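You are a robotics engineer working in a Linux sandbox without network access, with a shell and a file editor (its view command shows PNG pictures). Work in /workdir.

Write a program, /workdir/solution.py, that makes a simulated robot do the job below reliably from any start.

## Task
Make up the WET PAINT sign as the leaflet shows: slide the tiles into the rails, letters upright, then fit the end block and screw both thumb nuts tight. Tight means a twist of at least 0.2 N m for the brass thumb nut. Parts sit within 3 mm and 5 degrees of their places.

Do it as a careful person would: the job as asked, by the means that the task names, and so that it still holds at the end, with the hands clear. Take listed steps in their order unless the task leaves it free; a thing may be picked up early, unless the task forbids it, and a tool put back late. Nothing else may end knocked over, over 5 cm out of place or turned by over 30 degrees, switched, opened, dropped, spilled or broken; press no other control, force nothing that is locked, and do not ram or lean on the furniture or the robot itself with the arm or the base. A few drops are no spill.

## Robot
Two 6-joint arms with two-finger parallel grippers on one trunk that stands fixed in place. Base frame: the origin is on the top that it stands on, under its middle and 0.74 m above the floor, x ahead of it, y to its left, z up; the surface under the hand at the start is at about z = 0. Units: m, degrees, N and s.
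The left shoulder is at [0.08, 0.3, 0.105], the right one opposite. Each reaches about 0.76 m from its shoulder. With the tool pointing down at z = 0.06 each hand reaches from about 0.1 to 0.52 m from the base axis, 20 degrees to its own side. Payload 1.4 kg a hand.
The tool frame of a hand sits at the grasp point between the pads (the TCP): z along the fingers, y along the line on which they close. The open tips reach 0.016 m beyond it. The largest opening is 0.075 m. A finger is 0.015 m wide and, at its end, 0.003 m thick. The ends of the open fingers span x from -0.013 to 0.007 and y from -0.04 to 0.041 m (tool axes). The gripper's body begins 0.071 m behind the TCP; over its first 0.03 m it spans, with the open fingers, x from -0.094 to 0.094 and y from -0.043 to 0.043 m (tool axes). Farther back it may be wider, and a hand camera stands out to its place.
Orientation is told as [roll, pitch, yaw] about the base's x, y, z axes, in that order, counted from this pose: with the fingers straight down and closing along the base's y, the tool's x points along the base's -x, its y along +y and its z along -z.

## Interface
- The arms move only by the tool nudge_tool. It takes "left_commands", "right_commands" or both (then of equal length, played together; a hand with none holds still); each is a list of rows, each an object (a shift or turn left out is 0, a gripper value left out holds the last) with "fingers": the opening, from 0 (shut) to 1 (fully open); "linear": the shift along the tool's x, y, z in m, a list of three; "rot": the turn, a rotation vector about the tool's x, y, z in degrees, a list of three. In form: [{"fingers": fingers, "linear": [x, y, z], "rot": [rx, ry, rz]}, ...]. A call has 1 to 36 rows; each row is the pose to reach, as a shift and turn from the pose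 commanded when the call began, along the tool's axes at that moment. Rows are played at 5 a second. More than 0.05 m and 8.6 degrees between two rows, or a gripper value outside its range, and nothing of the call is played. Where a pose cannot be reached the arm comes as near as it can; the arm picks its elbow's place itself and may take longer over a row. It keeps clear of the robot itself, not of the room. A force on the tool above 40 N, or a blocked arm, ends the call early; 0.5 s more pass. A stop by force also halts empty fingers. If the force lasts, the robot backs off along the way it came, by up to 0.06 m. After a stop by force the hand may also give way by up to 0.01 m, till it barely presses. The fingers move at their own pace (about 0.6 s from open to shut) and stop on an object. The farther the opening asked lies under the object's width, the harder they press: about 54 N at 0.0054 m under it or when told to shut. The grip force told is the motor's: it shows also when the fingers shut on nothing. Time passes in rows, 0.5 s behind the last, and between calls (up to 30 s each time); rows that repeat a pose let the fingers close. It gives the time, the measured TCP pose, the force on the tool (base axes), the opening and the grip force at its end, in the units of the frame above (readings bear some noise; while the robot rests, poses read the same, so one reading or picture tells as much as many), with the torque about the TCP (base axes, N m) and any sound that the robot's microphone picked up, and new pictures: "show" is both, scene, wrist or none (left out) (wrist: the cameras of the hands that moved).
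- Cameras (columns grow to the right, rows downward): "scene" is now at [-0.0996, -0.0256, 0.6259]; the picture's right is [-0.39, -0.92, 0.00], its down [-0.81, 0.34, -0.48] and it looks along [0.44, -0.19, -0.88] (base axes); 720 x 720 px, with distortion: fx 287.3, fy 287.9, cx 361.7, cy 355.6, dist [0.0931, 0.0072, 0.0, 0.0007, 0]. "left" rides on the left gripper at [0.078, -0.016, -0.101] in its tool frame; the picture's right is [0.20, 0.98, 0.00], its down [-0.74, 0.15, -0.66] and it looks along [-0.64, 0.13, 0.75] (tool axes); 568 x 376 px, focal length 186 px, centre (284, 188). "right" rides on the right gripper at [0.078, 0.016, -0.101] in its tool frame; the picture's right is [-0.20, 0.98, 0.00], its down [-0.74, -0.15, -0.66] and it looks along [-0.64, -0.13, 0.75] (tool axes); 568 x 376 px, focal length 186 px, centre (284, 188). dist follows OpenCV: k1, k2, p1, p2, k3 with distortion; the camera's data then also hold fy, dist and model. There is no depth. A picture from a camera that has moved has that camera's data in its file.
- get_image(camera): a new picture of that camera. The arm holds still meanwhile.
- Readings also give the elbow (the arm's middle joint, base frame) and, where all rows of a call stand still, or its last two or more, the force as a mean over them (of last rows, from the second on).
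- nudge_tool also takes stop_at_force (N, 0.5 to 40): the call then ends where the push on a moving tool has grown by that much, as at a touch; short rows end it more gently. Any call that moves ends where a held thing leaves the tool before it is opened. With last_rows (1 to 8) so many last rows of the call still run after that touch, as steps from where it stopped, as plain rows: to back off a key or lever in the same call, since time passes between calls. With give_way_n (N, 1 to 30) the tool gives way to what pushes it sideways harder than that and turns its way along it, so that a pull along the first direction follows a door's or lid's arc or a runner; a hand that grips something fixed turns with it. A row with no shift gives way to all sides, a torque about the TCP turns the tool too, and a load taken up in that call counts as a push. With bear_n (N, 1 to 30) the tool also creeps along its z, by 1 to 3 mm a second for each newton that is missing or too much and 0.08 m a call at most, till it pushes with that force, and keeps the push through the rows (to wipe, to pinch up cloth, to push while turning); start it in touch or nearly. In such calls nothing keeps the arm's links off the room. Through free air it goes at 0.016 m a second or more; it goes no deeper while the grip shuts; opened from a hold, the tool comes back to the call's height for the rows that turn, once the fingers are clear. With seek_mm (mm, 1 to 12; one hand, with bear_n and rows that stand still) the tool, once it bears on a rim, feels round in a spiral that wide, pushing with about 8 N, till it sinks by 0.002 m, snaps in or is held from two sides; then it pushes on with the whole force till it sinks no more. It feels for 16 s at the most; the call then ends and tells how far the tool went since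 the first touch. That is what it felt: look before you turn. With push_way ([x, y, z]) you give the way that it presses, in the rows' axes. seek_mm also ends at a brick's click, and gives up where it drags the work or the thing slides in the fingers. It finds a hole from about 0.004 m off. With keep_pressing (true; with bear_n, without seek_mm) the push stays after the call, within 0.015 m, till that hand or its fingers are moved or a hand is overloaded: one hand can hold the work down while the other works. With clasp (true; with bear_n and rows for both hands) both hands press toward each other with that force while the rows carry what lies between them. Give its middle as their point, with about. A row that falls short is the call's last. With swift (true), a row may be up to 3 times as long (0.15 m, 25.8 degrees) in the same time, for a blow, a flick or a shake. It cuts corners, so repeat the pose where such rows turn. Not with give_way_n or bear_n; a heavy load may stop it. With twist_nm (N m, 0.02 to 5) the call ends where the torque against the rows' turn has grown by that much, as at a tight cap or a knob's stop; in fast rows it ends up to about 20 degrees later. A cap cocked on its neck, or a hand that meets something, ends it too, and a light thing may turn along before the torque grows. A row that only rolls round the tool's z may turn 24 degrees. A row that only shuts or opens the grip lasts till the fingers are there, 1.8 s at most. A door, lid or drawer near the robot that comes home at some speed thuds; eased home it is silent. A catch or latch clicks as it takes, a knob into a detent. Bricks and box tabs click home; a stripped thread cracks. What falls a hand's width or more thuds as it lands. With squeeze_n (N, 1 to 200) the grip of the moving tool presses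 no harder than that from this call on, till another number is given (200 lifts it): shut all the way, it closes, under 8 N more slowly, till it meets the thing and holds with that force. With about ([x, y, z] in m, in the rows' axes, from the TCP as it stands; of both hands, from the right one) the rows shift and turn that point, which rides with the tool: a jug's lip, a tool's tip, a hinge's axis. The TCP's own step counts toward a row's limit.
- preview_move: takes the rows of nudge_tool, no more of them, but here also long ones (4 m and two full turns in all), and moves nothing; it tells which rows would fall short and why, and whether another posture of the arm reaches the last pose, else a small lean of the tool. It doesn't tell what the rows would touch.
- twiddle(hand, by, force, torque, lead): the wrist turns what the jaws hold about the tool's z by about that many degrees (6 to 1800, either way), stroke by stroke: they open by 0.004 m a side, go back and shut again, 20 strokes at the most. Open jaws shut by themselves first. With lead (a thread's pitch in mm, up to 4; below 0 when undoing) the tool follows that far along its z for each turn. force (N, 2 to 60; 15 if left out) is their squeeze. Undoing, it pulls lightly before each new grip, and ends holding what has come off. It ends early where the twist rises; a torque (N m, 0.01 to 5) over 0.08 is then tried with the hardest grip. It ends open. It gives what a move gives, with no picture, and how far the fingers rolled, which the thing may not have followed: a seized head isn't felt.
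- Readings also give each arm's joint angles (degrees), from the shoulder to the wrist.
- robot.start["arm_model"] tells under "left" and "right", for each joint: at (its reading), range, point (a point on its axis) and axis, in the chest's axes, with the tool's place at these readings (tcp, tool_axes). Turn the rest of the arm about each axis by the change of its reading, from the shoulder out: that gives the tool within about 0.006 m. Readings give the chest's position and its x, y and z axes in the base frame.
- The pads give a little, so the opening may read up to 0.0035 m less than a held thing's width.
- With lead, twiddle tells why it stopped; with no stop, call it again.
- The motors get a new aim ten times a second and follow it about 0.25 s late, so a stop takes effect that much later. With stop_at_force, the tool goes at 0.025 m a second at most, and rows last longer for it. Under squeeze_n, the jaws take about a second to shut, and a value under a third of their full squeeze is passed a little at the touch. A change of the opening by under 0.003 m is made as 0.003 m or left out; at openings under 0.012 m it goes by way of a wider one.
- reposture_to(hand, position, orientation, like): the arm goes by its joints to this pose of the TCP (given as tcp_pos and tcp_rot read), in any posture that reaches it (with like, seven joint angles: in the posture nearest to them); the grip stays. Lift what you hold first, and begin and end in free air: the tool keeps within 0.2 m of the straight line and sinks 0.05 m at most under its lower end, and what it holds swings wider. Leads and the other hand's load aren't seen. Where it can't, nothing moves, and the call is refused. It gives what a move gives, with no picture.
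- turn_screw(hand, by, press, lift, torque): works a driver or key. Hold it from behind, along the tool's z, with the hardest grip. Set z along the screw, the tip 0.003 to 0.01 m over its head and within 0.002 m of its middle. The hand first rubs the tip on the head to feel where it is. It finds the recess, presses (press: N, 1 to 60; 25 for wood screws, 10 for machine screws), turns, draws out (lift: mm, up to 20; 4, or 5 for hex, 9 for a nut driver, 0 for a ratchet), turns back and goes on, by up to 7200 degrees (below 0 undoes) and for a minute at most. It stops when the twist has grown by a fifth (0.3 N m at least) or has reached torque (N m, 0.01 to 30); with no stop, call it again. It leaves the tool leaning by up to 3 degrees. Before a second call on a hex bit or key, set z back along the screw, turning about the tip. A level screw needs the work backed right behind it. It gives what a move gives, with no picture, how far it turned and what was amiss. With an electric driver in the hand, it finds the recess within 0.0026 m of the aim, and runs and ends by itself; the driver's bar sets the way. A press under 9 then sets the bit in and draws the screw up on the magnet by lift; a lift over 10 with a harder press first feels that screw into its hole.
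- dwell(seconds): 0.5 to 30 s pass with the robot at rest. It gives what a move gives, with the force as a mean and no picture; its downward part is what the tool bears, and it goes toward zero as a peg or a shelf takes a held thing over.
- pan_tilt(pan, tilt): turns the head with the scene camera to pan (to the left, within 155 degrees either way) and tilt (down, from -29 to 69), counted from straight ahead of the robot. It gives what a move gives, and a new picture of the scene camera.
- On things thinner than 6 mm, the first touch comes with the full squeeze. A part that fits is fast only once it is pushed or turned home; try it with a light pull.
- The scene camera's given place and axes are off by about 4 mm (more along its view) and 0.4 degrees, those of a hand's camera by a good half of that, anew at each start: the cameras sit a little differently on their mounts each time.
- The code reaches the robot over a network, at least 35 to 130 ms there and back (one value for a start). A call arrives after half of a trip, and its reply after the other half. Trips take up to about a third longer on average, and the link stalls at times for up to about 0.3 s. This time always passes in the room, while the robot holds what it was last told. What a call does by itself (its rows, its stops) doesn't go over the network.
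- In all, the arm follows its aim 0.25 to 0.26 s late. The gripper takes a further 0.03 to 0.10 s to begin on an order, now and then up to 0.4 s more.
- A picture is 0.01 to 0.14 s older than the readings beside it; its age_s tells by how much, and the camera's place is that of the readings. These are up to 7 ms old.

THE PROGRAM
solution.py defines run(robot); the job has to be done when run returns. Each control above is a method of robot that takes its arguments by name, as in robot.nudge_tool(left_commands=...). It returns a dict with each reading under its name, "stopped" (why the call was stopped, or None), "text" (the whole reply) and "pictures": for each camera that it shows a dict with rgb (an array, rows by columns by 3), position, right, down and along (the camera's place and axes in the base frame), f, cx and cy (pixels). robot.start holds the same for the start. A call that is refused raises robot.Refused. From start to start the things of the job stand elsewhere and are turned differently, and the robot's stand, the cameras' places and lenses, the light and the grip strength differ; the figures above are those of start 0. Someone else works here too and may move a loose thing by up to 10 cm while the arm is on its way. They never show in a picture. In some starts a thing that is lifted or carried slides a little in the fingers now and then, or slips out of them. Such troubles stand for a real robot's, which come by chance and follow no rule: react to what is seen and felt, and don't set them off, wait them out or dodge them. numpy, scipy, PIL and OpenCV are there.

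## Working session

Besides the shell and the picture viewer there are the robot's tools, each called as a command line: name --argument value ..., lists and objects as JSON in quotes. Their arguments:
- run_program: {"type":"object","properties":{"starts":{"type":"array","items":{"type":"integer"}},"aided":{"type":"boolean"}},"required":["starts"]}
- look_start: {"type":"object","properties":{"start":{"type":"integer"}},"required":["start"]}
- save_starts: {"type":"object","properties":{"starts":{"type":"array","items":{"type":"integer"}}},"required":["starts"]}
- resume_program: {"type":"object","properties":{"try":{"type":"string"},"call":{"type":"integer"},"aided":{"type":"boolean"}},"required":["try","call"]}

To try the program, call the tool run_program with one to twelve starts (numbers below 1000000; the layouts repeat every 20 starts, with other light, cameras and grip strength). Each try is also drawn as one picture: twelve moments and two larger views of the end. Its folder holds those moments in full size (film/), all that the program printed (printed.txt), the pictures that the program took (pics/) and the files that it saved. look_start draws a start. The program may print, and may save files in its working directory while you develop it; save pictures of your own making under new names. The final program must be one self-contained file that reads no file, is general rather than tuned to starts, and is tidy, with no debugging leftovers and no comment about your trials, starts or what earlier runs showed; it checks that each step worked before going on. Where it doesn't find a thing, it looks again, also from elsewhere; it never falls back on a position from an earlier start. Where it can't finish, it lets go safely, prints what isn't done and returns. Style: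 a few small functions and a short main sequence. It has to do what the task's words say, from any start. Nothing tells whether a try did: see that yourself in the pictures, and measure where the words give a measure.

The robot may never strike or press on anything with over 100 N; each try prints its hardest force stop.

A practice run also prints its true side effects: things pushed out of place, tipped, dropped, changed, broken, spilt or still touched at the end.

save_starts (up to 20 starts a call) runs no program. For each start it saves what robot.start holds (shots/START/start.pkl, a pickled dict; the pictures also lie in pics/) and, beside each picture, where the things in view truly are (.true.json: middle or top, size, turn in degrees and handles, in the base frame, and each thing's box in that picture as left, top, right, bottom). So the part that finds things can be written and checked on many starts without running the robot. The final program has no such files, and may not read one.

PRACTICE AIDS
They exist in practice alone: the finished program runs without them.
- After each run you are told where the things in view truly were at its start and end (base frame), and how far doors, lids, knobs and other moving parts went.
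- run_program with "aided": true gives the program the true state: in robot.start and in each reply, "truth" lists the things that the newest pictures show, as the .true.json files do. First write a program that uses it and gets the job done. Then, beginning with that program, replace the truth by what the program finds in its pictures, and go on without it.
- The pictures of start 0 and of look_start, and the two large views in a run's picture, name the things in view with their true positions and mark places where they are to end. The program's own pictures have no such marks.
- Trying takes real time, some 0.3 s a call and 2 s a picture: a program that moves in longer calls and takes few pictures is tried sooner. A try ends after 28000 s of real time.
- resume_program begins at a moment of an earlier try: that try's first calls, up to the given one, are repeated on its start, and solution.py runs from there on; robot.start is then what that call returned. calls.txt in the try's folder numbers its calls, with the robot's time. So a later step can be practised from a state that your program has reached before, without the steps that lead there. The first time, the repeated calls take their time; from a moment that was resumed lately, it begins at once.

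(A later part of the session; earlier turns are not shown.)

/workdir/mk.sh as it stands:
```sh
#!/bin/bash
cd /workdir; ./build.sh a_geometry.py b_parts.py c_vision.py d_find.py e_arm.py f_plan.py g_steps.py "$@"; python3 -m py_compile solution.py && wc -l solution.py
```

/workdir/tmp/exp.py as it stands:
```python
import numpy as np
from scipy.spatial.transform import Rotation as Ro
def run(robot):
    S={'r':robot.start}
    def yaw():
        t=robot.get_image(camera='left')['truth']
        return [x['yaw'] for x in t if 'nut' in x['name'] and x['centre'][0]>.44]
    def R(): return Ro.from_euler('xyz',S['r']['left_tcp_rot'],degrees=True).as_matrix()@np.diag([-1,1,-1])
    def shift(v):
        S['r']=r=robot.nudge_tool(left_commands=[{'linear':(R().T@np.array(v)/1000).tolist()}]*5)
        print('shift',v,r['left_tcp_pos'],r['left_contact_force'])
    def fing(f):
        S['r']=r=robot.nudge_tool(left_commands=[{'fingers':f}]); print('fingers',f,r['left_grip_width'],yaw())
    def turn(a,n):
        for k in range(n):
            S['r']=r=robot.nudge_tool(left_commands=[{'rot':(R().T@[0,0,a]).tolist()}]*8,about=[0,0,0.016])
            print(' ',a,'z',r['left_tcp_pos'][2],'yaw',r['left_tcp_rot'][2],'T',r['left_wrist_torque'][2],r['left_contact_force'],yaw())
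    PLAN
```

```bash
cd /workdir && sed 's/    PLAN/    shift([0,0,9]); shift([0,0,-2]); fing(0); turn(-2.2,12); fing(.56); shift([0,0,-9]); fing(0); turn(-2.2,8)/' tmp/exp.py > solution.py
```

```text
(no output)
```

resume_program --try "089_start964" --call 1140 --aided true

```text
start 964: the program ran to its end; ended at 2075 s after 49 calls; force stops 0; side effects: lb block is still touched; lb nut1 is still touched; picture: runs/090_start964/film.png
truly, at the start (base frame, m): railed sign board middle [0.393, -0.105, 0.019], turned 87.0 degrees; diamond tile middle [0.418, 0.169, 0.011], turned -85.0 degrees; letter w tile middle [0.438, -0.38, 0.011], turned -89.0 degrees; letter e tile middle [0.325, 0.252, 0.011], turned -85.0 degrees; letter t tile middle [0.247, 0.155, 0.011], turned -85.0 degrees; diamond tile middle [0.354, -0.457, 0.011], turned -89.0 degrees; letter p tile middle [0.239, 0.244, 0.011], turned -85.0 degrees; letter a tile middle [0.44, -0.455, 0.011], turned -89.0 degrees; letter i tile middle [0.411, 0.259, 0.011], turned -85.0 degrees; letter n tile middle [0.333, 0.162, 0.011], turned -85.0 degrees; letter t tile middle [0.352, -0.382, 0.011], turned -89.0 degrees; end block middle [0.386, -0.533, 0.01], turned -89.0 degrees; brass thumb nut middle [0.247, -0.275, 0.007], turned -129.0 degrees; tile tray middle [0.329, 0.207, 0.007], turned -85.0 degrees; end block tray middle [0.354, -0.46, 0.007], turned -89.0 degrees; wet paint sign leaflet middle [0.623, -0.082, 0.133], turned -90.0 degrees
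truly, at the end (base frame, m): railed sign board middle [0.393, -0.106, 0.019], turned 86.0 degrees; diamond tile middle [0.352, -0.192, 0.021], turned 87.0 degrees; letter w tile middle [0.355, -0.148, 0.021], turned 87.0 degrees; letter e tile middle [0.358, -0.104, 0.021], turned 87.0 degrees; letter t tile middle [0.36, -0.06, 0.021], turned 87.0 degrees; diamond tile middle [0.362, -0.016, 0.021], turned -93.0 degrees; letter p tile middle [0.424, -0.196, 0.021], turned 87.0 degrees; letter a tile middle [0.426, -0.152, 0.021], turned 87.0 degrees; letter i tile middle [0.429, -0.108, 0.021], turned 87.0 degrees; letter n tile middle [0.432, -0.064, 0.021], turned 87.0 degrees; letter t tile middle [0.434, -0.02, 0.021], turned 87.0 degrees; end block middle [0.402, 0.031, 0.02], turned -93.0 degrees; brass thumb nut middle [0.328, 0.035, 0.033], turned -167.0 degrees; brass thumb nut middle [0.476, 0.026, 0.033], turned -105.0 degrees; wet paint sign leaflet middle [0.623, -0.082, 0.133], turned -90.0 degrees; tile tray middle [0.329, 0.207, 0.007], turned -85.0 degrees
shift [0, 0, 9] [0.4717, 0.0254, 0.0514] [-0.7, 0.2, -1.0]
shift [0, 0, -2] [0.4718, 0.0261, 0.0507] [2.1, -1.3, 0.3]
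fingers 0 0.0255 [-88.0]
  -2.2 z 0.0505 yaw -8.7 T 0.08 [1.8, -1.7, -0.3] [-88.0]
  -2.2 z 0.0504 yaw -10.4 T 0.19 [-1.6, 1.4, 0.0] [-88.0]
  -2.2 z 0.0504 yaw -12.1 T 0.27 [-1.5, -0.9, -1.1] [-89.0]
  -2.2 z 0.0504 yaw -13.5 T 0.37 [1.4, -1.8, -0.9] [-89.0]
  -2.2 z 0.0504 yaw -15.3 T 0.47 [2.6, -1.9, -0.7] [-89.0]
  -2.2 z 0.0504 yaw -17.1 T 0.47 [2.4, -2.1, -0.2] [-90.0]
  -2.2 z 0.0504 yaw -19.1 T 0.49 [2.2, -2.8, 0.2] [-91.0]
  -2.2 z 0.0503 yaw -21.4 T 0.47 [0.6, -1.7, -0.8] [-92.0]
  -2.2 z 0.0503 yaw -23.8 T 0.46 [0.1, -0.6, 0.8] [-93.0]
  -2.2 z 0.0503 yaw -26.0 T 0.49 [-0.1, -2.4, 0.5] [-93.0]
  -2.2 z 0.0503 yaw -28.5 T 0.44 [-0.5, -0.7, -0.1] [-94.0]
  -2.2 z 0.0503 yaw -30.9 T 0.43 [-1.2, -1.6, -0.6] [-94.0]
fingers 0.56 0.0418 [-94.0]
shift [0, 0, -9] [0.4732, 0.0278, 0.0459] [1.4, -1.6, 1.9]
fingers 0 0.0258 [-94.0]
  -2.2 z 0.0463 yaw -34.6 T 0.3 [1.0, -2.7, 0.8] [-94.0]
  -2.2 z 0.0463 yaw -36.3 T 0.35 [0.4, -3.1, 0.5] [-94.0]
  -2.2 z 0.0462 yaw -38.8 T 0.3 [0.2, -2.7, 1.2] [-94.0]
  -2.2 z 0.0461 yaw -41.9 T 0.06 [0.8, -1.3, 0.7] [-96.0]
  -2.2 z 0.046 yaw -44.1 T 0.09 [-2.9, 0.6, -0.1] [-98.0]
  -2.2 z 0.0458 yaw -46.6 T 0.12 [-2.8, 0.8, 0.3] [-101.0]
  -2.2 z 0.0458 yaw -48.8 T 0.09 [-3.0, -0.3, 0.7] [-103.0]
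  -2.2 z 0.0457 yaw -51.1 T 0.11 [-2.9, 0.0, -0.7] [-105.0]
```

```bash
cd /workdir && ./mk.sh && cp solution.py tmp/final_v11.py && rm -rf src_v11 && cp -r src src_v11 && diff tmp/final_v10.py solution.py; awk 'length>120' solution.py | wc -l; grep -n "truth\|imwrite\|pickle\|open(" solution.py
```

```text
1665 solution.py
1392a1393,1394
> # How much nearer to the block a finger's corner comes for each degree that the hand leans.
> CORNER_DROP = 0.11 * MM
1589a1592
>         grips[:, 2, 3] += CORNER_DROP * np.maximum(np.abs(LEANS) - 8, 0)
0
```

run_program --starts '[1000,1001,1002,1003,1004,1005,1006,1007,1008,1009]'

```text
start 1000: the program ran to its end; ended at 1487 s after 811 calls; force stops 0; side effects: none; picture: runs/091_start1000/film.png
truly, at the start (base frame, m): railed sign board middle [0.305, -0.224, 0.019], turned 41.0 degrees; diamond tile middle [0.434, 0.081, 0.011], turned -88.0 degrees; letter w tile middle [0.465, -0.526, 0.011], turned -97.0 degrees; letter e tile middle [0.345, 0.169, 0.011], turned -88.0 degrees; letter t tile middle [0.262, 0.076, 0.011], turned -88.0 degrees; diamond tile middle [0.371, -0.59, 0.011], turned -97.0 degrees; letter p tile middle [0.259, 0.166, 0.011], turned -88.0 degrees; letter a tile middle [0.457, -0.6, 0.011], turned -97.0 degrees; letter i tile middle [0.431, 0.171, 0.011], turned -88.0 degrees; letter n tile middle [0.348, 0.079, 0.011], turned -88.0 degrees; letter t tile middle [0.38, -0.516, 0.011], turned -97.0 degrees; end block middle [0.392, -0.67, 0.01], turned -97.0 degrees; brass thumb nut middle [0.106, -0.461, 0.007], turned -152.0 degrees; brass thumb nut middle [0.257, -0.564, 0.011], turned -47.0 degrees; tile tray middle [0.346, 0.124, 0.007], turned -88.0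 degrees; end block tray middle [0.371, -0.593, 0.007], turned -97.0 degrees
truly, at the end (base frame, m): railed sign board middle [0.306, -0.223, 0.019], turned 41.0 degrees; diamond tile middle [0.215, -0.254, 0.021], turned 40.0 degrees; letter w tile middle [0.249, -0.225, 0.021], turned 40.0 degrees; letter e tile middle [0.282, -0.196, 0.021], turned 40.0 degrees; letter t tile middle [0.316, -0.168, 0.021], turned 40.0 degrees; diamond tile middle [0.349, -0.139, 0.021], turned 40.0 degrees; letter p tile middle [0.262, -0.308, 0.021], turned 40.0 degrees; letter a tile middle [0.295, -0.28, 0.021], turned 40.0 degrees; letter i tile middle [0.329, -0.251, 0.021], turned 40.0 degrees; letter n tile middle [0.362, -0.223, 0.021], turned 40.0 degrees; letter t tile middle [0.396, -0.194, 0.021], turned 40.0 degrees; end block middle [0.409, -0.135, 0.02], turned -140.0 degrees; brass thumb nut middle [0.457, -0.191, 0.033], turned 38.0 degrees; brass thumb nut middle [0.361, -0.078, 0.033], turned -66.0 degrees; end block tray middle [0.371, -0.593, 0.007], turned -97.0 degrees; orange t-shirt middle [0.297, -0.84, 0.035], its own corners (two of the hem, then the upper outer ends) [[0.216, -0.835, 0.002], [0.292, -0.817, 0.001], [0.313, -0.938, 0.001], [0.236, -0.767, 0.003]], the middle of its top edge [0.389, -0.893, 0.002], 17% lying open
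The sign is made up.

start 1001: the program ran to its end; ended at 1626 s after 835 calls; force stops 0; side effects: none; picture: runs/091_start1001/film.png
truly, at the start (base frame, m): railed sign board middle [0.308, -0.21, 0.019], turned 116.0 degrees; diamond tile middle [0.452, 0.074, 0.011], turned -91.0 degrees; letter w tile middle [0.451, -0.458, 0.011], turned -90.0 degrees; letter e tile middle [0.368, 0.166, 0.011], turned -91.0 degrees; letter t tile middle [0.28, 0.077, 0.011], turned -91.0 degrees; diamond tile middle [0.365, -0.534, 0.011], turned -90.0 degrees; letter p tile middle [0.282, 0.167, 0.011], turned -91.0 degrees; letter a tile middle [0.451, -0.533, 0.011], turned -90.0 degrees; letter i tile middle [0.454, 0.164, 0.011], turned -91.0 degrees; letter n tile middle [0.366, 0.076, 0.011], turned -91.0 degrees; letter t tile middle [0.365, -0.459, 0.011], turned -90.0 degrees; end block middle [0.395, -0.611, 0.01], turned -90.0 degrees; brass thumb nut middle [0.299, -0.514, 0.011], turned -6.0 degrees; brass thumb nut middle [0.123, -0.431, 0.007], turned 46.0 degrees; end block tray middle [0.365, -0.537, 0.007], turned -90.0 degrees; tile tray middle [0.367, 0.121, 0.007], turned -91.0 degrees
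truly, at the end (base frame, m): railed sign board middle [0.309, -0.209, 0.019], turned 116.0 degrees; diamond tile middle [0.315, -0.305, 0.021], turned 116.0 degrees; letter w tile middle [0.296, -0.265, 0.021], turned 116.0 degrees; letter e tile middle [0.276, -0.226, 0.021], turned 116.0 degrees; letter t tile middle [0.257, -0.186, 0.021], turned 116.0 degrees; diamond tile middle [0.238, -0.146, 0.021], turned 116.0 degrees; letter p tile middle [0.38, -0.273, 0.021], turned 116.0 degrees; letter a tile middle [0.361, -0.234, 0.021], turned 116.0 degrees; letter i tile middle [0.342, -0.194, 0.021], turned 116.0 degrees; letter n tile middle [0.323, -0.154, 0.021], turned 116.0 degrees; letter t tile middle [0.304, -0.115, 0.021], turned 116.0 degrees; end block middle [0.249, -0.086, 0.02], turned -64.0 degrees; brass thumb nut middle [0.183, -0.118, 0.033], turned -14.0 degrees; brass thumb nut middle [0.316, -0.054, 0.033], turned -52.0 degrees; end block tray middle [0.365, -0.537, 0.007], turned -90.0 degrees; orange t-shirt middle [0.297, -0.84, 0.035], its own corners (two of the hem, then the upper outer ends) [[0.216, -0.835, 0.002], [0.292, -0.817, 0.001], [0.313, -0.938, 0.001], [0.236, -0.767, 0.003]], the middle of its top edge [0.389, -0.893, 0.002], 17% lying open
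the end block: a part slipped out of the right hand
The sign is made up.

start 1002: the program ran to its end; ended at 1573 s after 926 calls; force stops 0; side effects: none; picture: runs/091_start1002/film.png
truly, at the start (base frame, m): railed sign board middle [0.362, -0.144, 0.019], turned -104.0 degrees; diamond tile middle [0.45, 0.154, 0.011], turned -95.0 degrees; letter w tile middle [0.396, -0.449, 0.011], turned -76.0 degrees; letter e tile middle [0.371, 0.251, 0.011], turned -95.0 degrees; letter t tile middle [0.278, 0.169, 0.011], turned -95.0 degrees; diamond tile middle [0.331, -0.543, 0.011], turned -76.0 degrees; letter p tile middle [0.286, 0.258, 0.011], turned -95.0 degrees; letter a tile middle [0.414, -0.521, 0.011], turned -76.0 degrees; letter i tile middle [0.457, 0.244, 0.011], turned -95.0 degrees; letter n tile middle [0.364, 0.162, 0.011], turned -95.0 degrees; letter t tile middle [0.312, -0.47, 0.011], turned -76.0 degrees; end block middle [0.379, -0.61, 0.01], turned -76.0 degrees; brass thumb nut middle [0.27, -0.362, 0.007], turned -42.0 degrees; brass thumb nut middle [0.144, -0.313, 0.007], turned -163.0 degrees; tile tray middle [0.368, 0.206, 0.007], turned -95.0 degrees; end block tray middle [0.332, -0.546, 0.007], turned -76.0 degrees
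truly, at the end (base frame, m): railed sign board middle [0.363, -0.144, 0.019], turned -103.0 degrees; diamond tile middle [0.378, -0.237, 0.021], turned -104.0 degrees; letter w tile middle [0.409, -0.108, 0.021], turned -104.0 degrees; letter e tile middle [0.398, -0.151, 0.021], turned -104.0 degrees; letter t tile middle [0.308, -0.22, 0.021], turned -104.0 degrees; diamond tile middle [0.419, -0.066, 0.021], turned -104.0 degrees; letter p tile middle [0.349, -0.049, 0.021], turned -104.0 degrees; letter a tile middle [0.339, -0.092, 0.021], turned -104.0 degrees; letter i tile middle [0.329, -0.134, 0.021], turned -104.0 degrees; letter n tile middle [0.318, -0.177, 0.021], turned -104.0 degrees; letter t tile middle [0.388, -0.194, 0.021], turned -104.0 degrees; end block middle [0.332, -0.277, 0.02], turned -103.0 degrees; brass thumb nut middle [0.404, -0.294, 0.033], turned 5.0 degrees; brass thumb nut middle [0.26, -0.259, 0.033], turned -121.0 degrees; end block tray middle [0.331, -0.546, 0.007], turned -76.0 degrees; orange t-shirt middle [0.297, -0.79, 0.035], its own corners (two of the hem, then the upper outer ends) [[0.216, -0.785, 0.002], [0.292, -0.767, 0.001], [0.313, -0.888, 0.001], [0.236, -0.717, 0.003]], the middle of its top edge [0.389, -0.843, 0.002], 17% lying open
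The sign is made up.

start 1003: the program ran to its end; ended at 1484 s after 1006 calls; force stops 0; side effects: none; picture: runs/091_start1003/film.png
truly, at the start (base frame, m): railed sign board middle [0.3, 0.074, 0.019], turned -148.0 degrees; diamond tile middle [0.424, 0.416, 0.011], turned -88.0 degrees; letter w tile middle [0.46, -0.195, 0.011], turned -81.0 degrees; letter e tile middle [0.335, 0.503, 0.011], turned -88.0 degrees; letter t tile middle [0.252, 0.411, 0.011], turned -88.0 degrees; diamond tile middle [0.387, -0.282, 0.011], turned -81.0 degrees; letter p tile middle [0.249, 0.501, 0.011], turned -88.0 degrees; letter a tile middle [0.472, -0.269, 0.011], turned -81.0 degrees; letter i tile middle [0.421, 0.506, 0.011], turned -88.0 degrees; letter n tile middle [0.338, 0.413, 0.011], turned -88.0 degrees; letter t tile middle [0.375, -0.208, 0.011], turned -81.0 degrees; end block middle [0.428, -0.354, 0.01], turned -81.0 degrees; brass thumb nut middle [0.253, -0.116, 0.007], turned 81.0 degrees; brass thumb nut middle [0.069, -0.171, 0.007], turned -136.0 degrees; end block tray middle [0.387, -0.285, 0.007], turned -81.0 degrees; tile tray middle [0.336, 0.458, 0.007], turned -88.0 degrees
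truly, at the end (base frame, m): railed sign board middle [0.3, 0.075, 0.019], turned -149.0 degrees; diamond tile middle [0.244, -0.001, 0.021], turned -148.0 degrees; letter w tile middle [0.357, 0.068, 0.021], turned -148.0 degrees; letter e tile middle [0.319, 0.045, 0.021], turned -148.0 degrees; letter t tile middle [0.207, 0.06, 0.021], turned -148.0 degrees; diamond tile middle [0.394, 0.091, 0.021], turned -148.0 degrees; letter p tile middle [0.357, 0.152, 0.021], turned -148.0 degrees; letter a tile middle [0.319, 0.129, 0.021], turned -148.0 degrees; letter i tile middle [0.282, 0.107, 0.021], turned -148.0 degrees; letter n tile middle [0.244, 0.084, 0.021], turned -148.0 degrees; letter t tile middle [0.282, 0.022, 0.021], turned -148.0 degrees; end block middle [0.183, 0.005, 0.02], turned 31.0 degrees; brass thumb nut middle [0.222, -0.059, 0.033], turned 81.0 degrees; brass thumb nut middle [0.145, 0.067, 0.033], turned -134.0 degrees; orange t-shirt middle [0.297, -0.54, 0.035], its own corners (two of the hem, then the upper outer ends) [[0.216, -0.535, 0.002], [0.292, -0.517, 0.001], [0.313, -0.638, 0.001], [0.236, -0.467, 0.003]], the middle of its top edge [0.389, -0.593, 0.002], 17% lying open; tile tray middle [0.336, 0.458, 0.007], turned -88.0 degrees
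The sign is made up.

start 1004: the program ran to its end; ended at 1889 s after 1098 calls; force stops 0; side effects: none; picture: runs/091_start1004/film.png
truly, at the start (base frame, m): railed sign board middle [0.393, -0.105, 0.019], turned 87.0 degrees; diamond tile middle [0.418, 0.169, 0.011], turned -85.0 degrees; letter w tile middle [0.438, -0.38, 0.011], turned -89.0 degrees; letter e tile middle [0.325, 0.252, 0.011], turned -85.0 degrees; letter t tile middle [0.247, 0.155, 0.011], turned -85.0 degrees; diamond tile middle [0.354, -0.457, 0.011], turned -89.0 degrees; letter p tile middle [0.239, 0.244, 0.011], turned -85.0 degrees; letter a tile middle [0.44, -0.455, 0.011], turned -89.0 degrees; letter i tile middle [0.411, 0.259, 0.011], turned -85.0 degrees; letter n tile middle [0.333, 0.162, 0.011], turned -85.0 degrees; letter t tile middle [0.352, -0.382, 0.011], turned -89.0 degrees; end block middle [0.386, -0.533, 0.01], turned -89.0 degrees; brass thumb nut middle [0.247, -0.275, 0.007], turned -129.0 degrees; tile tray middle [0.329, 0.207, 0.007], turned -85.0 degrees; end block tray middle [0.354, -0.46, 0.007], turned -89.0 degrees; wet paint sign leaflet middle [0.623, -0.082, 0.133], turned -90.0 degrees
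truly, at the end (base frame, m): railed sign board middle [0.393, -0.104, 0.019], turned 87.0 degrees; diamond tile middle [0.352, -0.191, 0.021], turned 87.0 degrees; letter w tile middle [0.354, -0.147, 0.021], turned 87.0 degrees; letter e tile middle [0.357, -0.103, 0.021], turned 87.0 degrees; letter t tile middle [0.359, -0.059, 0.021], turned 87.0 degrees; diamond tile middle [0.361, -0.015, 0.021], turned 87.0 degrees; letter p tile middle [0.424, -0.195, 0.021], turned 87.0 degrees; letter a tile middle [0.427, -0.151, 0.021], turned 87.0 degrees; letter i tile middle [0.429, -0.107, 0.021], turned 87.0 degrees; letter n tile middle [0.431, -0.063, 0.021], turned 87.0 degrees; letter t tile middle [0.433, -0.019, 0.021], turned 87.0 degrees; end block middle [0.4, 0.032, 0.02], turned -93.0 degrees; brass thumb nut middle [0.326, 0.036, 0.033], turned 172.0 degrees; brass thumb nut middle [0.474, 0.028, 0.033], turned -87.0 degrees; orange t-shirt middle [0.297, -0.74, 0.035], its own corners (two of the hem, then the upper outer ends) [[0.216, -0.735, 0.002], [0.292, -0.717, 0.001], [0.313, -0.838, 0.001], [0.236, -0.667, 0.003]], the middle of its top edge [0.389, -0.793, 0.002], 17% lying open; end block tray middle [0.354, -0.46, 0.007], turned -89.0 degrees
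The sign is made up.

start 1005: the program ran to its end; ended at 1476 s after 819 calls; force stops 0; side effects: none; picture: runs/091_start1005/film.png
truly, at the start (base frame, m): railed sign board middle [0.32, -0.156, 0.019], turned -94.0 degrees; diamond tile middle [0.423, 0.16, 0.011], turned -88.0 degrees; letter w tile middle [0.469, -0.461, 0.011], turned -87.0 degrees; letter e tile middle [0.334, 0.247, 0.011], turned -88.0 degrees; letter t tile middle [0.251, 0.153, 0.011], turned -88.0 degrees; diamond tile middle [0.387, -0.54, 0.011], turned -87.0 degrees; letter p tile middle [0.248, 0.243, 0.011], turned -88.0 degrees; letter a tile middle [0.473, -0.535, 0.011], turned -87.0 degrees; letter i tile middle [0.419, 0.25, 0.011], turned -88.0 degrees; letter n tile middle [0.337, 0.157, 0.011], turned -88.0 degrees; letter t tile middle [0.383, -0.465, 0.011], turned -87.0 degrees; end block middle [0.42, -0.615, 0.01], turned -87.0 degrees; brass thumb nut middle [0.302, -0.492, 0.011], turned 51.0 degrees; brass thumb nut middle [0.307, -0.357, 0.007], turned -93.0 degrees; tile tray middle [0.335, 0.202, 0.007], turned -88.0 degrees; end block tray middle [0.387, -0.543, 0.007], turned -87.0 degrees
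truly, at the end (base frame, m): railed sign board middle [0.321, -0.157, 0.019], turned -94.0 degrees; diamond tile middle [0.351, -0.246, 0.021], turned -94.0 degrees; letter w tile middle [0.36, -0.114, 0.021], turned -94.0 degrees; letter e tile middle [0.357, -0.158, 0.021], turned -94.0 degrees; letter t tile middle [0.279, -0.241, 0.021], turned -94.0 degrees; diamond tile middle [0.362, -0.07, 0.021], turned -94.0 degrees; letter p tile middle [0.291, -0.066, 0.021], turned -94.0 degrees; letter a tile middle [0.288, -0.11, 0.021], turned -94.0 degrees; letter i tile middle [0.285, -0.154, 0.021], turned -94.0 degrees; letter n tile middle [0.282, -0.197, 0.021], turned -94.0 degrees; letter t tile middle [0.354, -0.202, 0.021], turned -94.0 degrees; end block middle [0.311, -0.294, 0.02], turned -94.0 degrees; brass thumb nut middle [0.238, -0.288, 0.033], turned 105.0 degrees; brass thumb nut middle [0.386, -0.298, 0.033], turned -37.0 degrees; orange t-shirt middle [0.297, -0.79, 0.035], its own corners (two of the hem, then the upper outer ends) [[0.216, -0.785, 0.002], [0.292, -0.767, 0.001], [0.313, -0.888, 0.001], [0.236, -0.717, 0.003]], the middle of its top edge [0.389, -0.843, 0.002], 17% lying open; end block tray middle [0.387, -0.543, 0.007], turned -87.0 degrees
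The sign is made up.

start 1006: the program ran to its end; ended at 1482 s after 832 calls; force stops 0; side effects: none; picture: runs/091_start1006/film.png
truly, at the start (base frame, m): railed sign board middle [0.333, -0.097, 0.019], turned -81.0 degrees; diamond tile middle [0.449, 0.19, 0.011], turned -100.0 degrees; letter w tile middle [0.484, -0.4, 0.011], turned -89.0 degrees; letter e tile middle [0.38, 0.294, 0.011], turned -100.0 degrees; letter t tile middle [0.28, 0.221, 0.011], turned -100.0 degrees; diamond tile middle [0.399, -0.477, 0.011], turned -89.0 degrees; letter p tile middle [0.296, 0.309, 0.011], turned -100.0 degrees; letter a tile middle [0.485, -0.475, 0.011], turned -89.0 degrees; letter i tile middle [0.465, 0.279, 0.011], turned -100.0 degrees; letter n tile middle [0.364, 0.205, 0.011], turned -100.0 degrees; letter t tile middle [0.398, -0.402, 0.011], turned -89.0 degrees; end block middle [0.431, -0.553, 0.01], turned -89.0 degrees; brass thumb nut middle [0.233, -0.313, 0.007], turned 47.0 degrees; brass thumb nut middle [0.286, -0.418, 0.011], turned 158.0 degrees; tile tray middle [0.372, 0.25, 0.007], turned -100.0 degrees; end block tray middle [0.399, -0.48, 0.007], turned -89.0 degrees
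truly, at the end (base frame, m): railed sign board middle [0.333, -0.097, 0.019], turned -81.0 degrees; diamond tile middle [0.382, -0.178, 0.021], turned -81.0 degrees; letter w tile middle [0.362, -0.047, 0.021], turned -81.0 degrees; letter e tile middle [0.369, -0.091, 0.021], turned -81.0 degrees; letter t tile middle [0.311, -0.189, 0.021], turned -81.0 degrees; diamond tile middle [0.355, -0.004, 0.021], turned -81.0 degrees; letter p tile middle [0.283, -0.015, 0.021], turned -81.0 degrees; letter a tile middle [0.291, -0.058, 0.021], turned -81.0 degrees; letter i tile middle [0.297, -0.102, 0.021], turned -81.0 degrees; letter n tile middle [0.304, -0.145, 0.021], turned -81.0 degrees; letter t tile middle [0.375, -0.134, 0.021], turned -81.0 degrees; end block middle [0.353, -0.232, 0.02], turned -81.0 degrees; brass thumb nut middle [0.427, -0.22, 0.033], turned 114.0 degrees; brass thumb nut middle [0.28, -0.243, 0.033], turned -136.0 degrees; orange t-shirt middle [0.297, -0.74, 0.035], its own corners (two of the hem, then the upper outer ends) [[0.216, -0.735, 0.002], [0.292, -0.717, 0.001], [0.313, -0.838, 0.001], [0.236, -0.667, 0.003]], the middle of its top edge [0.389, -0.793, 0.002], 17% lying open; end block tray middle [0.399, -0.48, 0.007], turned -89.0 degrees
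The sign is made up.

start 1007: the program ran to its end; ended at 1663 s after 970 calls; force stops 0; side effects: none; picture: runs/091_start1007/film.png
truly, at the start (base frame, m): railed sign board middle [0.253, -0.006, 0.019], turned -161.0 degrees; diamond tile middle [0.35, 0.264, 0.011], turned -94.0 degrees; letter w tile middle [0.378, -0.375, 0.011], turned -95.0 degrees; letter e tile middle [0.27, 0.359, 0.011], turned -94.0 degrees; letter t tile middle [0.179, 0.275, 0.011], turned -94.0 degrees; diamond tile middle [0.286, -0.442, 0.011], turned -95.0 degrees; letter p tile middle [0.184, 0.365, 0.011], turned -94.0 degrees; letter a tile middle [0.371, -0.449, 0.011], turned -95.0 degrees; letter i tile middle [0.356, 0.354, 0.011], turned -94.0 degrees; letter n tile middle [0.264, 0.27, 0.011], turned -94.0 degrees; letter t tile middle [0.293, -0.367, 0.011], turned -95.0 degrees; end block middle [0.309, -0.521, 0.01], turned -95.0 degrees; brass thumb nut middle [0.206, -0.232, 0.007], turned -95.0 degrees; tile tray middle [0.267, 0.314, 0.007], turned -94.0 degrees; wet paint sign leaflet middle [0.554, -0.183, 0.133], turned -91.0 degrees; end block tray middle [0.286, -0.445, 0.007], turned -95.0 degrees
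truly, at the end (base frame, m): railed sign board middle [0.251, -0.007, 0.019], turned -161.0 degrees; diamond tile middle [0.347, -0.012, 0.021], turned -161.0 degrees; letter w tile middle [0.305, -0.026, 0.021], turned -161.0 degrees; letter e tile middle [0.264, -0.041, 0.021], turned -161.0 degrees; letter t tile middle [0.222, -0.055, 0.021], turned -161.0 degrees; diamond tile middle [0.18, -0.069, 0.021], turned -161.0 degrees; letter p tile middle [0.323, 0.056, 0.021], turned -161.0 degrees; letter a tile middle [0.282, 0.042, 0.021], turned -161.0 degrees; letter i tile middle [0.24, 0.027, 0.021], turned -161.0 degrees; letter n tile middle [0.198, 0.013, 0.021], turned -161.0 degrees; letter t tile middle [0.157, -0.001, 0.021], turned -161.0 degrees; end block middle [0.122, -0.052, 0.02], turned 19.0 degrees; brass thumb nut middle [0.098, 0.018, 0.033], turned -102.0 degrees; brass thumb nut middle [0.146, -0.122, 0.033], turned -102.0 degrees; orange t-shirt middle [0.247, -0.69, 0.035], its own corners (two of the hem, then the upper outer ends) [[0.166, -0.685, 0.002], [0.242, -0.667, 0.001], [0.263, -0.788, 0.001], [0.186, -0.617, 0.003]], the middle of its top edge [0.339, -0.743, 0.002], 17% lying open; end block tray middle [0.286, -0.445, 0.007], turned -95.0 degrees
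The sign is made up.

start 1008: the program ran to its end; ended at 1549 s after 810 calls; force stops 0; side effects: none; picture: runs/091_start1008/film.png
truly, at the start (base frame, m): railed sign board middle [0.262, -0.098, 0.019], turned 174.0 degrees; diamond tile middle [0.426, 0.102, 0.011], turned -93.0 degrees; letter w tile middle [0.401, -0.38, 0.011], turned -86.0 degrees; letter e tile middle [0.344, 0.196, 0.011], turned -93.0 degrees; letter t tile middle [0.254, 0.11, 0.011], turned -93.0 degrees; diamond tile middle [0.32, -0.461, 0.011], turned -86.0 degrees; letter p tile middle [0.258, 0.2, 0.011], turned -93.0 degrees; letter a tile middle [0.406, -0.455, 0.011], turned -86.0 degrees; letter i tile middle [0.43, 0.192, 0.011], turned -93.0 degrees; letter n tile middle [0.34, 0.106, 0.011], turned -93.0 degrees; letter t tile middle [0.315, -0.386, 0.011], turned -86.0 degrees; end block middle [0.355, -0.536, 0.01], turned -86.0 degrees; brass thumb nut middle [0.211, -0.399, 0.011], turned 118.0 degrees; brass thumb nut middle [0.23, -0.47, 0.011], turned 94.0 degrees; end block tray middle [0.32, -0.464, 0.007], turned -86.0 degrees; tile tray middle [0.342, 0.151, 0.007], turned -93.0 degrees
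truly, at the end (base frame, m): railed sign board middle [0.262, -0.1, 0.019], turned 175.0 degrees; diamond tile middle [0.347, -0.143, 0.021], turned 175.0 degrees; letter w tile middle [0.303, -0.139, 0.021], turned 175.0 degrees; letter e tile middle [0.259, -0.136, 0.021], turned 175.0 degrees; letter t tile middle [0.216, -0.132, 0.021], turned 175.0 degrees; diamond tile middle [0.172, -0.128, 0.021], turned 175.0 degrees; letter p tile middle [0.353, -0.072, 0.021], turned 175.0 degrees; letter a tile middle [0.309, -0.068, 0.021], turned 175.0 degrees; letter i tile middle [0.265, -0.065, 0.021], turned 175.0 degrees; letter n tile middle [0.221, -0.061, 0.021], turned 175.0 degrees; letter t tile middle [0.178, -0.057, 0.021], turned 175.0 degrees; end block middle [0.125, -0.088, 0.02], turned -5.0 degrees; brass thumb nut middle [0.119, -0.162, 0.033], turned 86.0 degrees; brass thumb nut middle [0.132, -0.015, 0.033], turned 58.0 degrees; end block tray middle [0.32, -0.464, 0.007], turned -86.0 degrees; orange t-shirt middle [0.297, -0.74, 0.035], its own corners (two of the hem, then the upper outer ends) [[0.216, -0.735, 0.002], [0.292, -0.717, 0.001], [0.313, -0.838, 0.001], [0.236, -0.667, 0.003]], the middle of its top edge [0.389, -0.793, 0.002], 17% lying open
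The sign is made up.

start 1009: the program ran to its end; ended at 2304 s after 1235 calls; force stops 0; side effects: none; picture: runs/091_start1009/film.png
truly, at the start (base frame, m): railed sign board middle [0.279, 0.121, 0.019], turned -5.0 degrees; diamond tile middle [0.437, 0.405, 0.011], turned -81.0 degrees; letter w tile middle [0.465, -0.187, 0.011], turned -85.0 degrees; letter e tile middle [0.338, 0.481, 0.011], turned -81.0 degrees; letter t tile middle [0.267, 0.379, 0.011], turned -81.0 degrees; diamond tile middle [0.386, -0.269, 0.011], turned -85.0 degrees; letter p tile middle [0.253, 0.467, 0.011], turned -81.0 degrees; letter a tile middle [0.471, -0.262, 0.011], turned -85.0 degrees; letter i tile middle [0.423, 0.494, 0.011], turned -81.0 degrees; letter n tile middle [0.352, 0.392, 0.011], turned -81.0 degrees; letter t tile middle [0.38, -0.194, 0.011], turned -85.0 degrees; end block middle [0.421, -0.343, 0.01], turned -85.0 degrees; brass thumb nut middle [0.267, -0.191, 0.011], turned -125.0 degrees; brass thumb nut middle [0.12, -0.132, 0.007], turned -35.0 degrees; end block tray middle [0.386, -0.272, 0.007], turned -85.0 degrees; tile tray middle [0.345, 0.436, 0.007], turned -81.0 degrees
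truly, at the end (base frame, m): railed sign board middle [0.278, 0.122, 0.019], turned -5.0 degrees; diamond tile middle [0.193, 0.164, 0.021], turned -5.0 degrees; letter w tile middle [0.236, 0.161, 0.021], turned -5.0 degrees; letter e tile middle [0.28, 0.157, 0.021], turned -5.0 degrees; letter t tile middle [0.324, 0.154, 0.021], turned -5.0 degrees; diamond tile middle [0.368, 0.15, 0.021], turned -5.0 degrees; letter p tile middle [0.187, 0.093, 0.021], turned -5.0 degrees; letter a tile middle [0.231, 0.089, 0.021], turned -5.0 degrees; letter i tile middle [0.275, 0.086, 0.021], turned -5.0 degrees; letter n tile middle [0.318, 0.082, 0.021], turned -5.0 degrees; letter t tile middle [0.362, 0.079, 0.021], turned -5.0 degrees; end block middle [0.414, 0.11, 0.02], turned -5.0 degrees; brass thumb nut middle [0.42, 0.185, 0.033], turned 8.0 degrees; brass thumb nut middle [0.409, 0.037, 0.033], turned -17.0 degrees; orange t-shirt middle [0.297, -0.54, 0.035], its own corners (two of the hem, then the upper outer ends) [[0.216, -0.535, 0.002], [0.292, -0.517, 0.001], [0.313, -0.638, 0.001], [0.236, -0.467, 0.003]], the middle of its top edge [0.389, -0.593, 0.002], 17% lying open; tile tray middle [0.345, 0.436, 0.007], turned -81.0 degrees
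tile 5 of *WET*: the * is not where it was
the end block: the block sits badly in the hand
the end block: the block sits badly in the hand
the end block: something is in the way of the block
the end block: the block sits badly in the hand
the end block: the block sits badly in the hand
the end block: a part slipped out of the right hand
The sign is made up.
```

```bash
cd /workdir && cat tmp/m.py; ls runs/091_start1009/pics | grep png | sort -n | awk -F_ '$1>600' | tr '\n' ' '; grep -n "pan_tilt" runs/091_start1009/calls.txt; cat dev/t_end.py | head -30
```

```text
import cv2,sys,numpy as np,glob
run=glob.glob(f'/workdir/runs/{sys.argv[1]}*')[0]; sc=float(sys.argv[2]); nc=int(sys.argv[3]); ims=[]; crop=None
for a in sys.argv[4:]:
    if ',' in a: crop=[int(v) for v in a.split(',')]; continue
    im=cv2.imread(sorted(glob.glob(f'{run}/pics/{int(a):03d}_*.png'))[0])
    if im.shape[0]==720: im=im[130:506,76:644]
    if crop: im=im[crop[1]:crop[1]+crop[3],crop[0]:crop[0]+crop[2]]
    im=cv2.resize(im,None,fx=sc,fy=sc,interpolation=cv2.INTER_AREA if sc<1 else cv2.INTER_CUBIC); cv2.putText(im,a,(5,22),0,0.7,(0,255,255),2); ims.append(im)
while len(ims)%nc: ims.append(ims[0]*0)
cv2.imwrite('/workdir/tmp/v.png',np.vstack([np.hstack(ims[k:k+nc]) for k in range(0,len(ims),nc)]))
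606_right.png 611_right.png 623_scene.png 631_right.png 641_right.png 643_right.png 654_right.png 659_right.png 670_scene.png 677_right.png 687_right.png 689_right.png 698_right.png 704_right.png 715_scene.png 722_right.png 732_right.png 734_right.png 744_right.png 750_right.png 761_scene.png 763_left.png 765_left.png 767_left.png 772_right.png 774_right.png 776_right.png 788_right.png 798_right.png 800_right.png 809_right.png 814_right.png 826_scene.png 833_right.png 843_right.png 845_right.png 860_scene.png 867_right.png 877_right.png 879_right.png 888_right.png 905_left.png 907_left.png 919_left.png 921_left.png 927_left.png 937_left.png 942_left.png 955_right.png 957_right.png 966_right.png 981_left.png 983_left.png 992_left.png 994_left.png 999_left.png 1003_left.png 1012_left.png 1020_left.png 1028_left.png 1039_left.png 1048_left.png 1056_left.png 1064_left.png 1072_left.png 1081_left.png 1088_left.png 1097_left.png 1113_left.png 1130_left.png 1138_left.png 1140_left.png 1150_left.png 1152_left.png 1165_left.png 1172_left.png 1179_left.png 1186_left.png 1195_left.png 1203_left.png 1213_left.png 1221_left.png 1230_left.png 1239_left.png 1247_left.png 1256_left.png 1264_left.png 1279_left.png 1291_left.png 7:7 17.4 s pan_tilt
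185:185 323.1 s pan_tilt
574:574 952.7 s pan_tilt
620:620 1036.5 s pan_tilt
664:664 1112.5 s pan_tilt
709:709 1195.2 s pan_tilt
772:772 1336.2 s pan_tilt
806:806 1394.6 s pan_tilt
import numpy as np, itertools, sys
sys.path.insert(0,'.')
import solution as S
# start: board x y yaw | letters in the order * W E T * P A I N T (x y yaw) | block | nuts
D={
800:".305 -.223 41|.214 -.254 41 .247 -.225 41 .28 -.196 41 .313 -.168 41 .347 -.139 41 .261 -.309 41 .294 -.28 41 .327 -.251 41 .36 -.222 41 .394 -.194 41|.408 -.135 -139|.456 -.191 .36 -.078",
801:".307 -.21 116|.315 -.305 116 .295 -.266 116 .275 -.227 116 .256 -.187 116 .236 -.148 116 .379 -.273 116 .359 -.234 116 .34 -.195 116 .32 -.155 116 .301 -.116 116|.246 -.088 -63|.181 -.12 .313 -.054",
802:".362 -.143 -104|.376 -.237 -104 .408 -.109 -104 .397 -.151 -104 .306 -.219 -104 .419 -.066 -104 .348 -.048 -104 .338 -.091 -104 .327 -.134 -104 .317 -.176 -104 .387 -.194 -104|.329 -.276 -104|.401 -.294 .258 -.258",
803:".3 .075 -149|.244 -.001 -149 .357 .067 -149 .319 .045 -149 .206 .061 -149 .394 .09 -149 .357 .152 -149 .319 .129 -149 .282 .106 -149 .244 .083 -149 .281 .022 -149|.183 .004 31|.221 -.059 .144 .067",
804:".392 -.102 88|.352 -.19 88 .354 -.146 88 .356 -.102 88 .358 -.058 88 .359 -.014 88 .424 -.192 88 .426 -.148 88 .428 -.104 88 .43 -.06 88 .431 -.016 88|.397 .035 -92|.324 .037 .471 .031",
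805:".324 -.153 -93|.356 -.242 -93 .362 -.11 -93 .36 -.154 -93 .284 -.239 -93 .364 -.066 -93 .292 -.063 -93 .29 -.107 -93 .288 -.151 -93 .286 -.195 -93 .358 -.198 -93|.317 -.29 -93|.243 -.286 .391 -.293",
806:".333 -.096 -81|.383 -.177 -81 .362 -.046 -81 .369 -.09 -81 .312 -.188 -81 .355 -.003 -81 .284 -.014 -81 .291 -.058 -81 .298 -.101 -81 .305 -.145 -81 .376 -.133 -81|.355 -.232 -81|.428 -.219 .282 -.243",
807:".253 -.005 -162|.349 -.012 -162 .307 -.026 -162 .265 -.039 -162 .223 -.053 -162 .181 -.067 -162 .326 .056 -162 .284 .043 -162 .242 .029 -162 .201 .015 -162 .159 .002 -162|.123 -.048 18|.1 .022 .146 -.118",
808:".261 -.098 175|.346 -.143 174 .303 -.138 174 .259 -.134 174 .215 -.13 174 .171 -.126 174 .353 -.071 175 .309 -.067 175 .266 -.063 175 .222 -.059 175 .178 -.055 175|.125 -.086 -5|.118 -.159 .132 -.012",
809:".28 .121 -5|.195 .164 -5 .238 .16 -5 .282 .157 -5 .364 .078 -5 .37 .15 -5 .189 .093 -5 .233 .089 -5 .276 .086 -5 .32 .081 -5 .326 .153 -5|.416 .11 -5|.422 .184 .41 .036",
810:".261 .029 -20|.355 .032 -20 .231 .078 -20 .273 .063 -20 .331 -.035 -19 .19 .094 -20 .165 .026 -19 .207 .011 -19 .248 -.005 -19 .289 -.02 -19 .314 .048 -20|.389 -.018 -20|.415 .051 .364 -.088",
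811:".306 -.133 -105|.319 -.227 -105 .352 -.099 -105 .341 -.142 -105 .249 -.209 -105 .363 -.057 -105 .293 -.038 -105 .282 -.081 -105 .271 -.124 -105 .26 -.166 -105 .33 -.184 -105|.272 -.266 -105|.343 -.284 .2 -.247",
812:".357 -.236 -115|.354 -.33 -115 .408 -.21 -115 .39 -.25 -115 .288 -.3 -115 .426 -.17 -114 .361 -.14 -115 .343 -.18 -115 .325 -.22 -115 .306 -.26 -115 .372 -.29 -115|.299 -.36 -114|.367 -.391 .233 -.329",
813:".354 -.093 -87|.394 -.179 -87 .388 -.047 -87 .39 -.091 -87 .323 -.182 -87 .386 -.003 -87 .313 -.007 -87 .316 -.05 -87 .318 -.094 -87 .32 -.138 -87 .392 -.135 -87|.361 -.23 -87|.435 -.226 .287 -.233",
814:".35 -.187 -91|.384 -.275 -92 .387 -.143 -92 .386 -.187 -92 .312 -.273 -92 .388 -.099 -92 .316 -.097 -92 .315 -.141 -92 .314 -.185 -92 .313 -.229 -92 .385 -.231 -92|.346 -.324 -91|.273 -.322 .421 -.325",
815:".361 -.089 -93|.392 -.178 -93 .4 -.046 -93 .397 -.09 -93 .321 -.174 -93 .403 -.002 -93 .33 .002 -93 .328 -.042 -93 .326 -.086 -93 .323 -.13 -93 .395 -.134 -93|.354 -.225 -93|.428 -.229 .28 -.221",
816:".256 .107 6|.164 .134 6 .208 .138 6 .251 .143 6 .295 .147 6 .339 .151 6 .171 .062 6 .215 .066 6 .258 .071 6 .302 .075 6 .346 .079 5|.392 .12 6|.399 .046 .384 .194",
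817:".274 -.05 178|.186 -.083 178 .318 -.088 178 .274 -.086 178 .189 -.011 178 .362 -.089 178 .365 -.017 178 .321 -.016 178 .277 -.014 178 .233 -.013 178 .23 -.085 178|.138 -.045 -2|.141 .029 .135 -.119",
818:".303 -.088 -178|.393 -.12 -178 .349 -.122 -178 .305 -.123 -178 .261 -.125 -178 .217 -.126 -178 .39 -.049 -178 .346 -.051 -178 .302 -.052 -178 .258 -.053 -178 .214 -.055 -178|.167 -.091 2|.169 -.166 .164 -.018",
819:".263 -.022 -26|.358 -.028 -25 .239 .03 -25 .279 .011 -25 .326 -.093 -26 .2 .049 -25 .168 -.015 -26 .208 -.034 -26 .247 -.054 -26 .286 -.073 -26 .318 -.009 -25|.386 -.082 -26|.418 -.015 .353 -.148",
}
names="*WET*PAINT"
slots=[(l,S.home_x(i),y) for w,y in S.ROWS for i,l in enumerate(w)]
for k,s in D.items():
    b,t,bl,n=[np.array(p.split(),float) for p in s.split('|')]
```

View /workdir/runs/091_start1009/film.png

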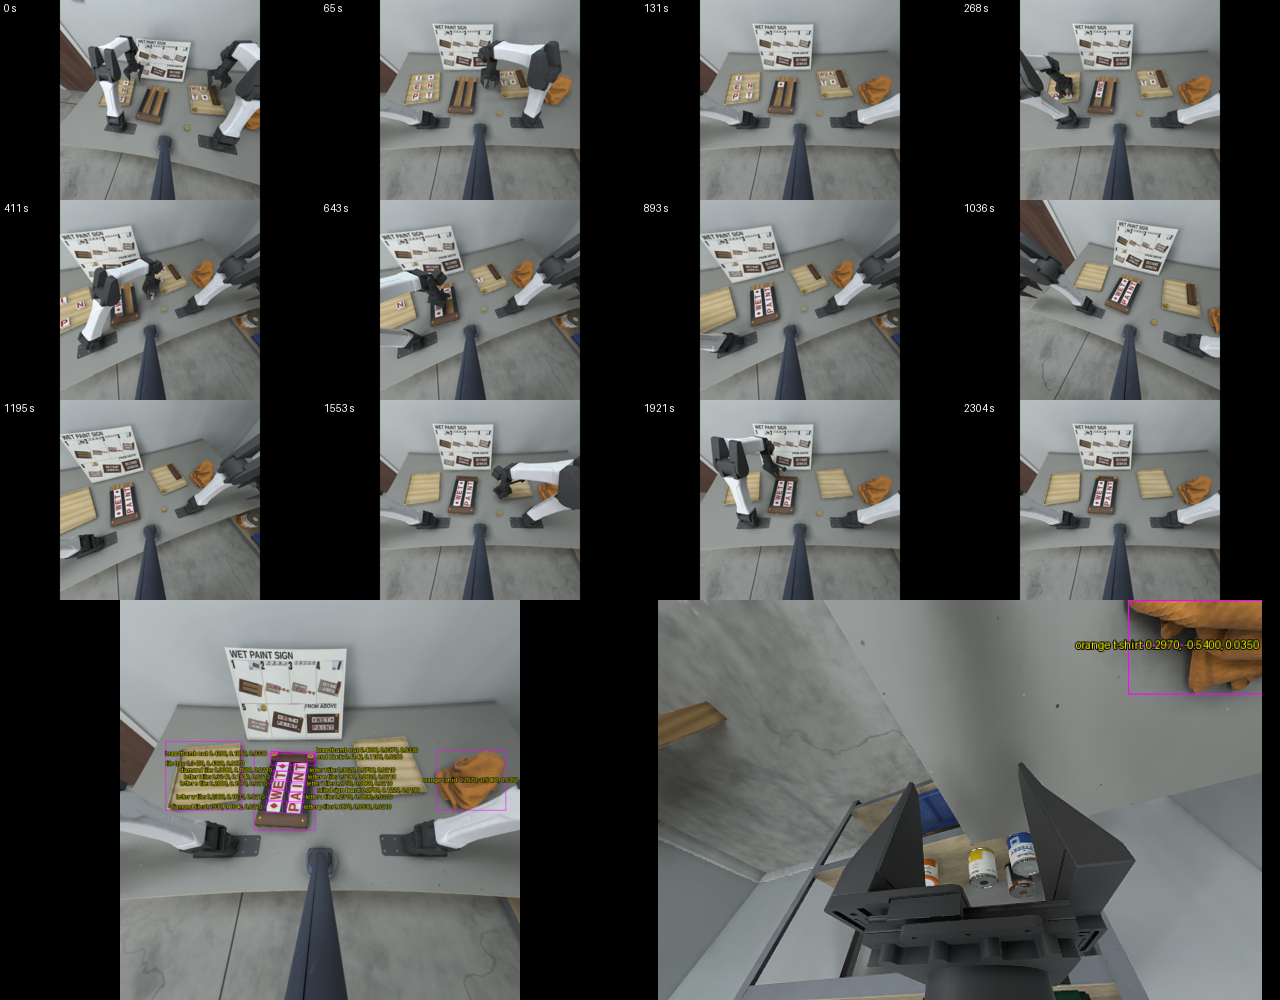

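```bash
cd /workdir && ls runs/091_start1009/pics | grep png | sort -n | awk -F_ '$1>570 && $1<625' | tr '\n' ' '; python3 tmp/m.py 091_start1009 0.62 4 596 606 611 643 654 659 689 698 704 734 744 750 800 809 814 888 2>&1 | tail -1
```

```text
571_left.png 575_left.png 581_left.png 594_right.png 596_right.png 606_right.png 611_right.png 623_scene.png 
```

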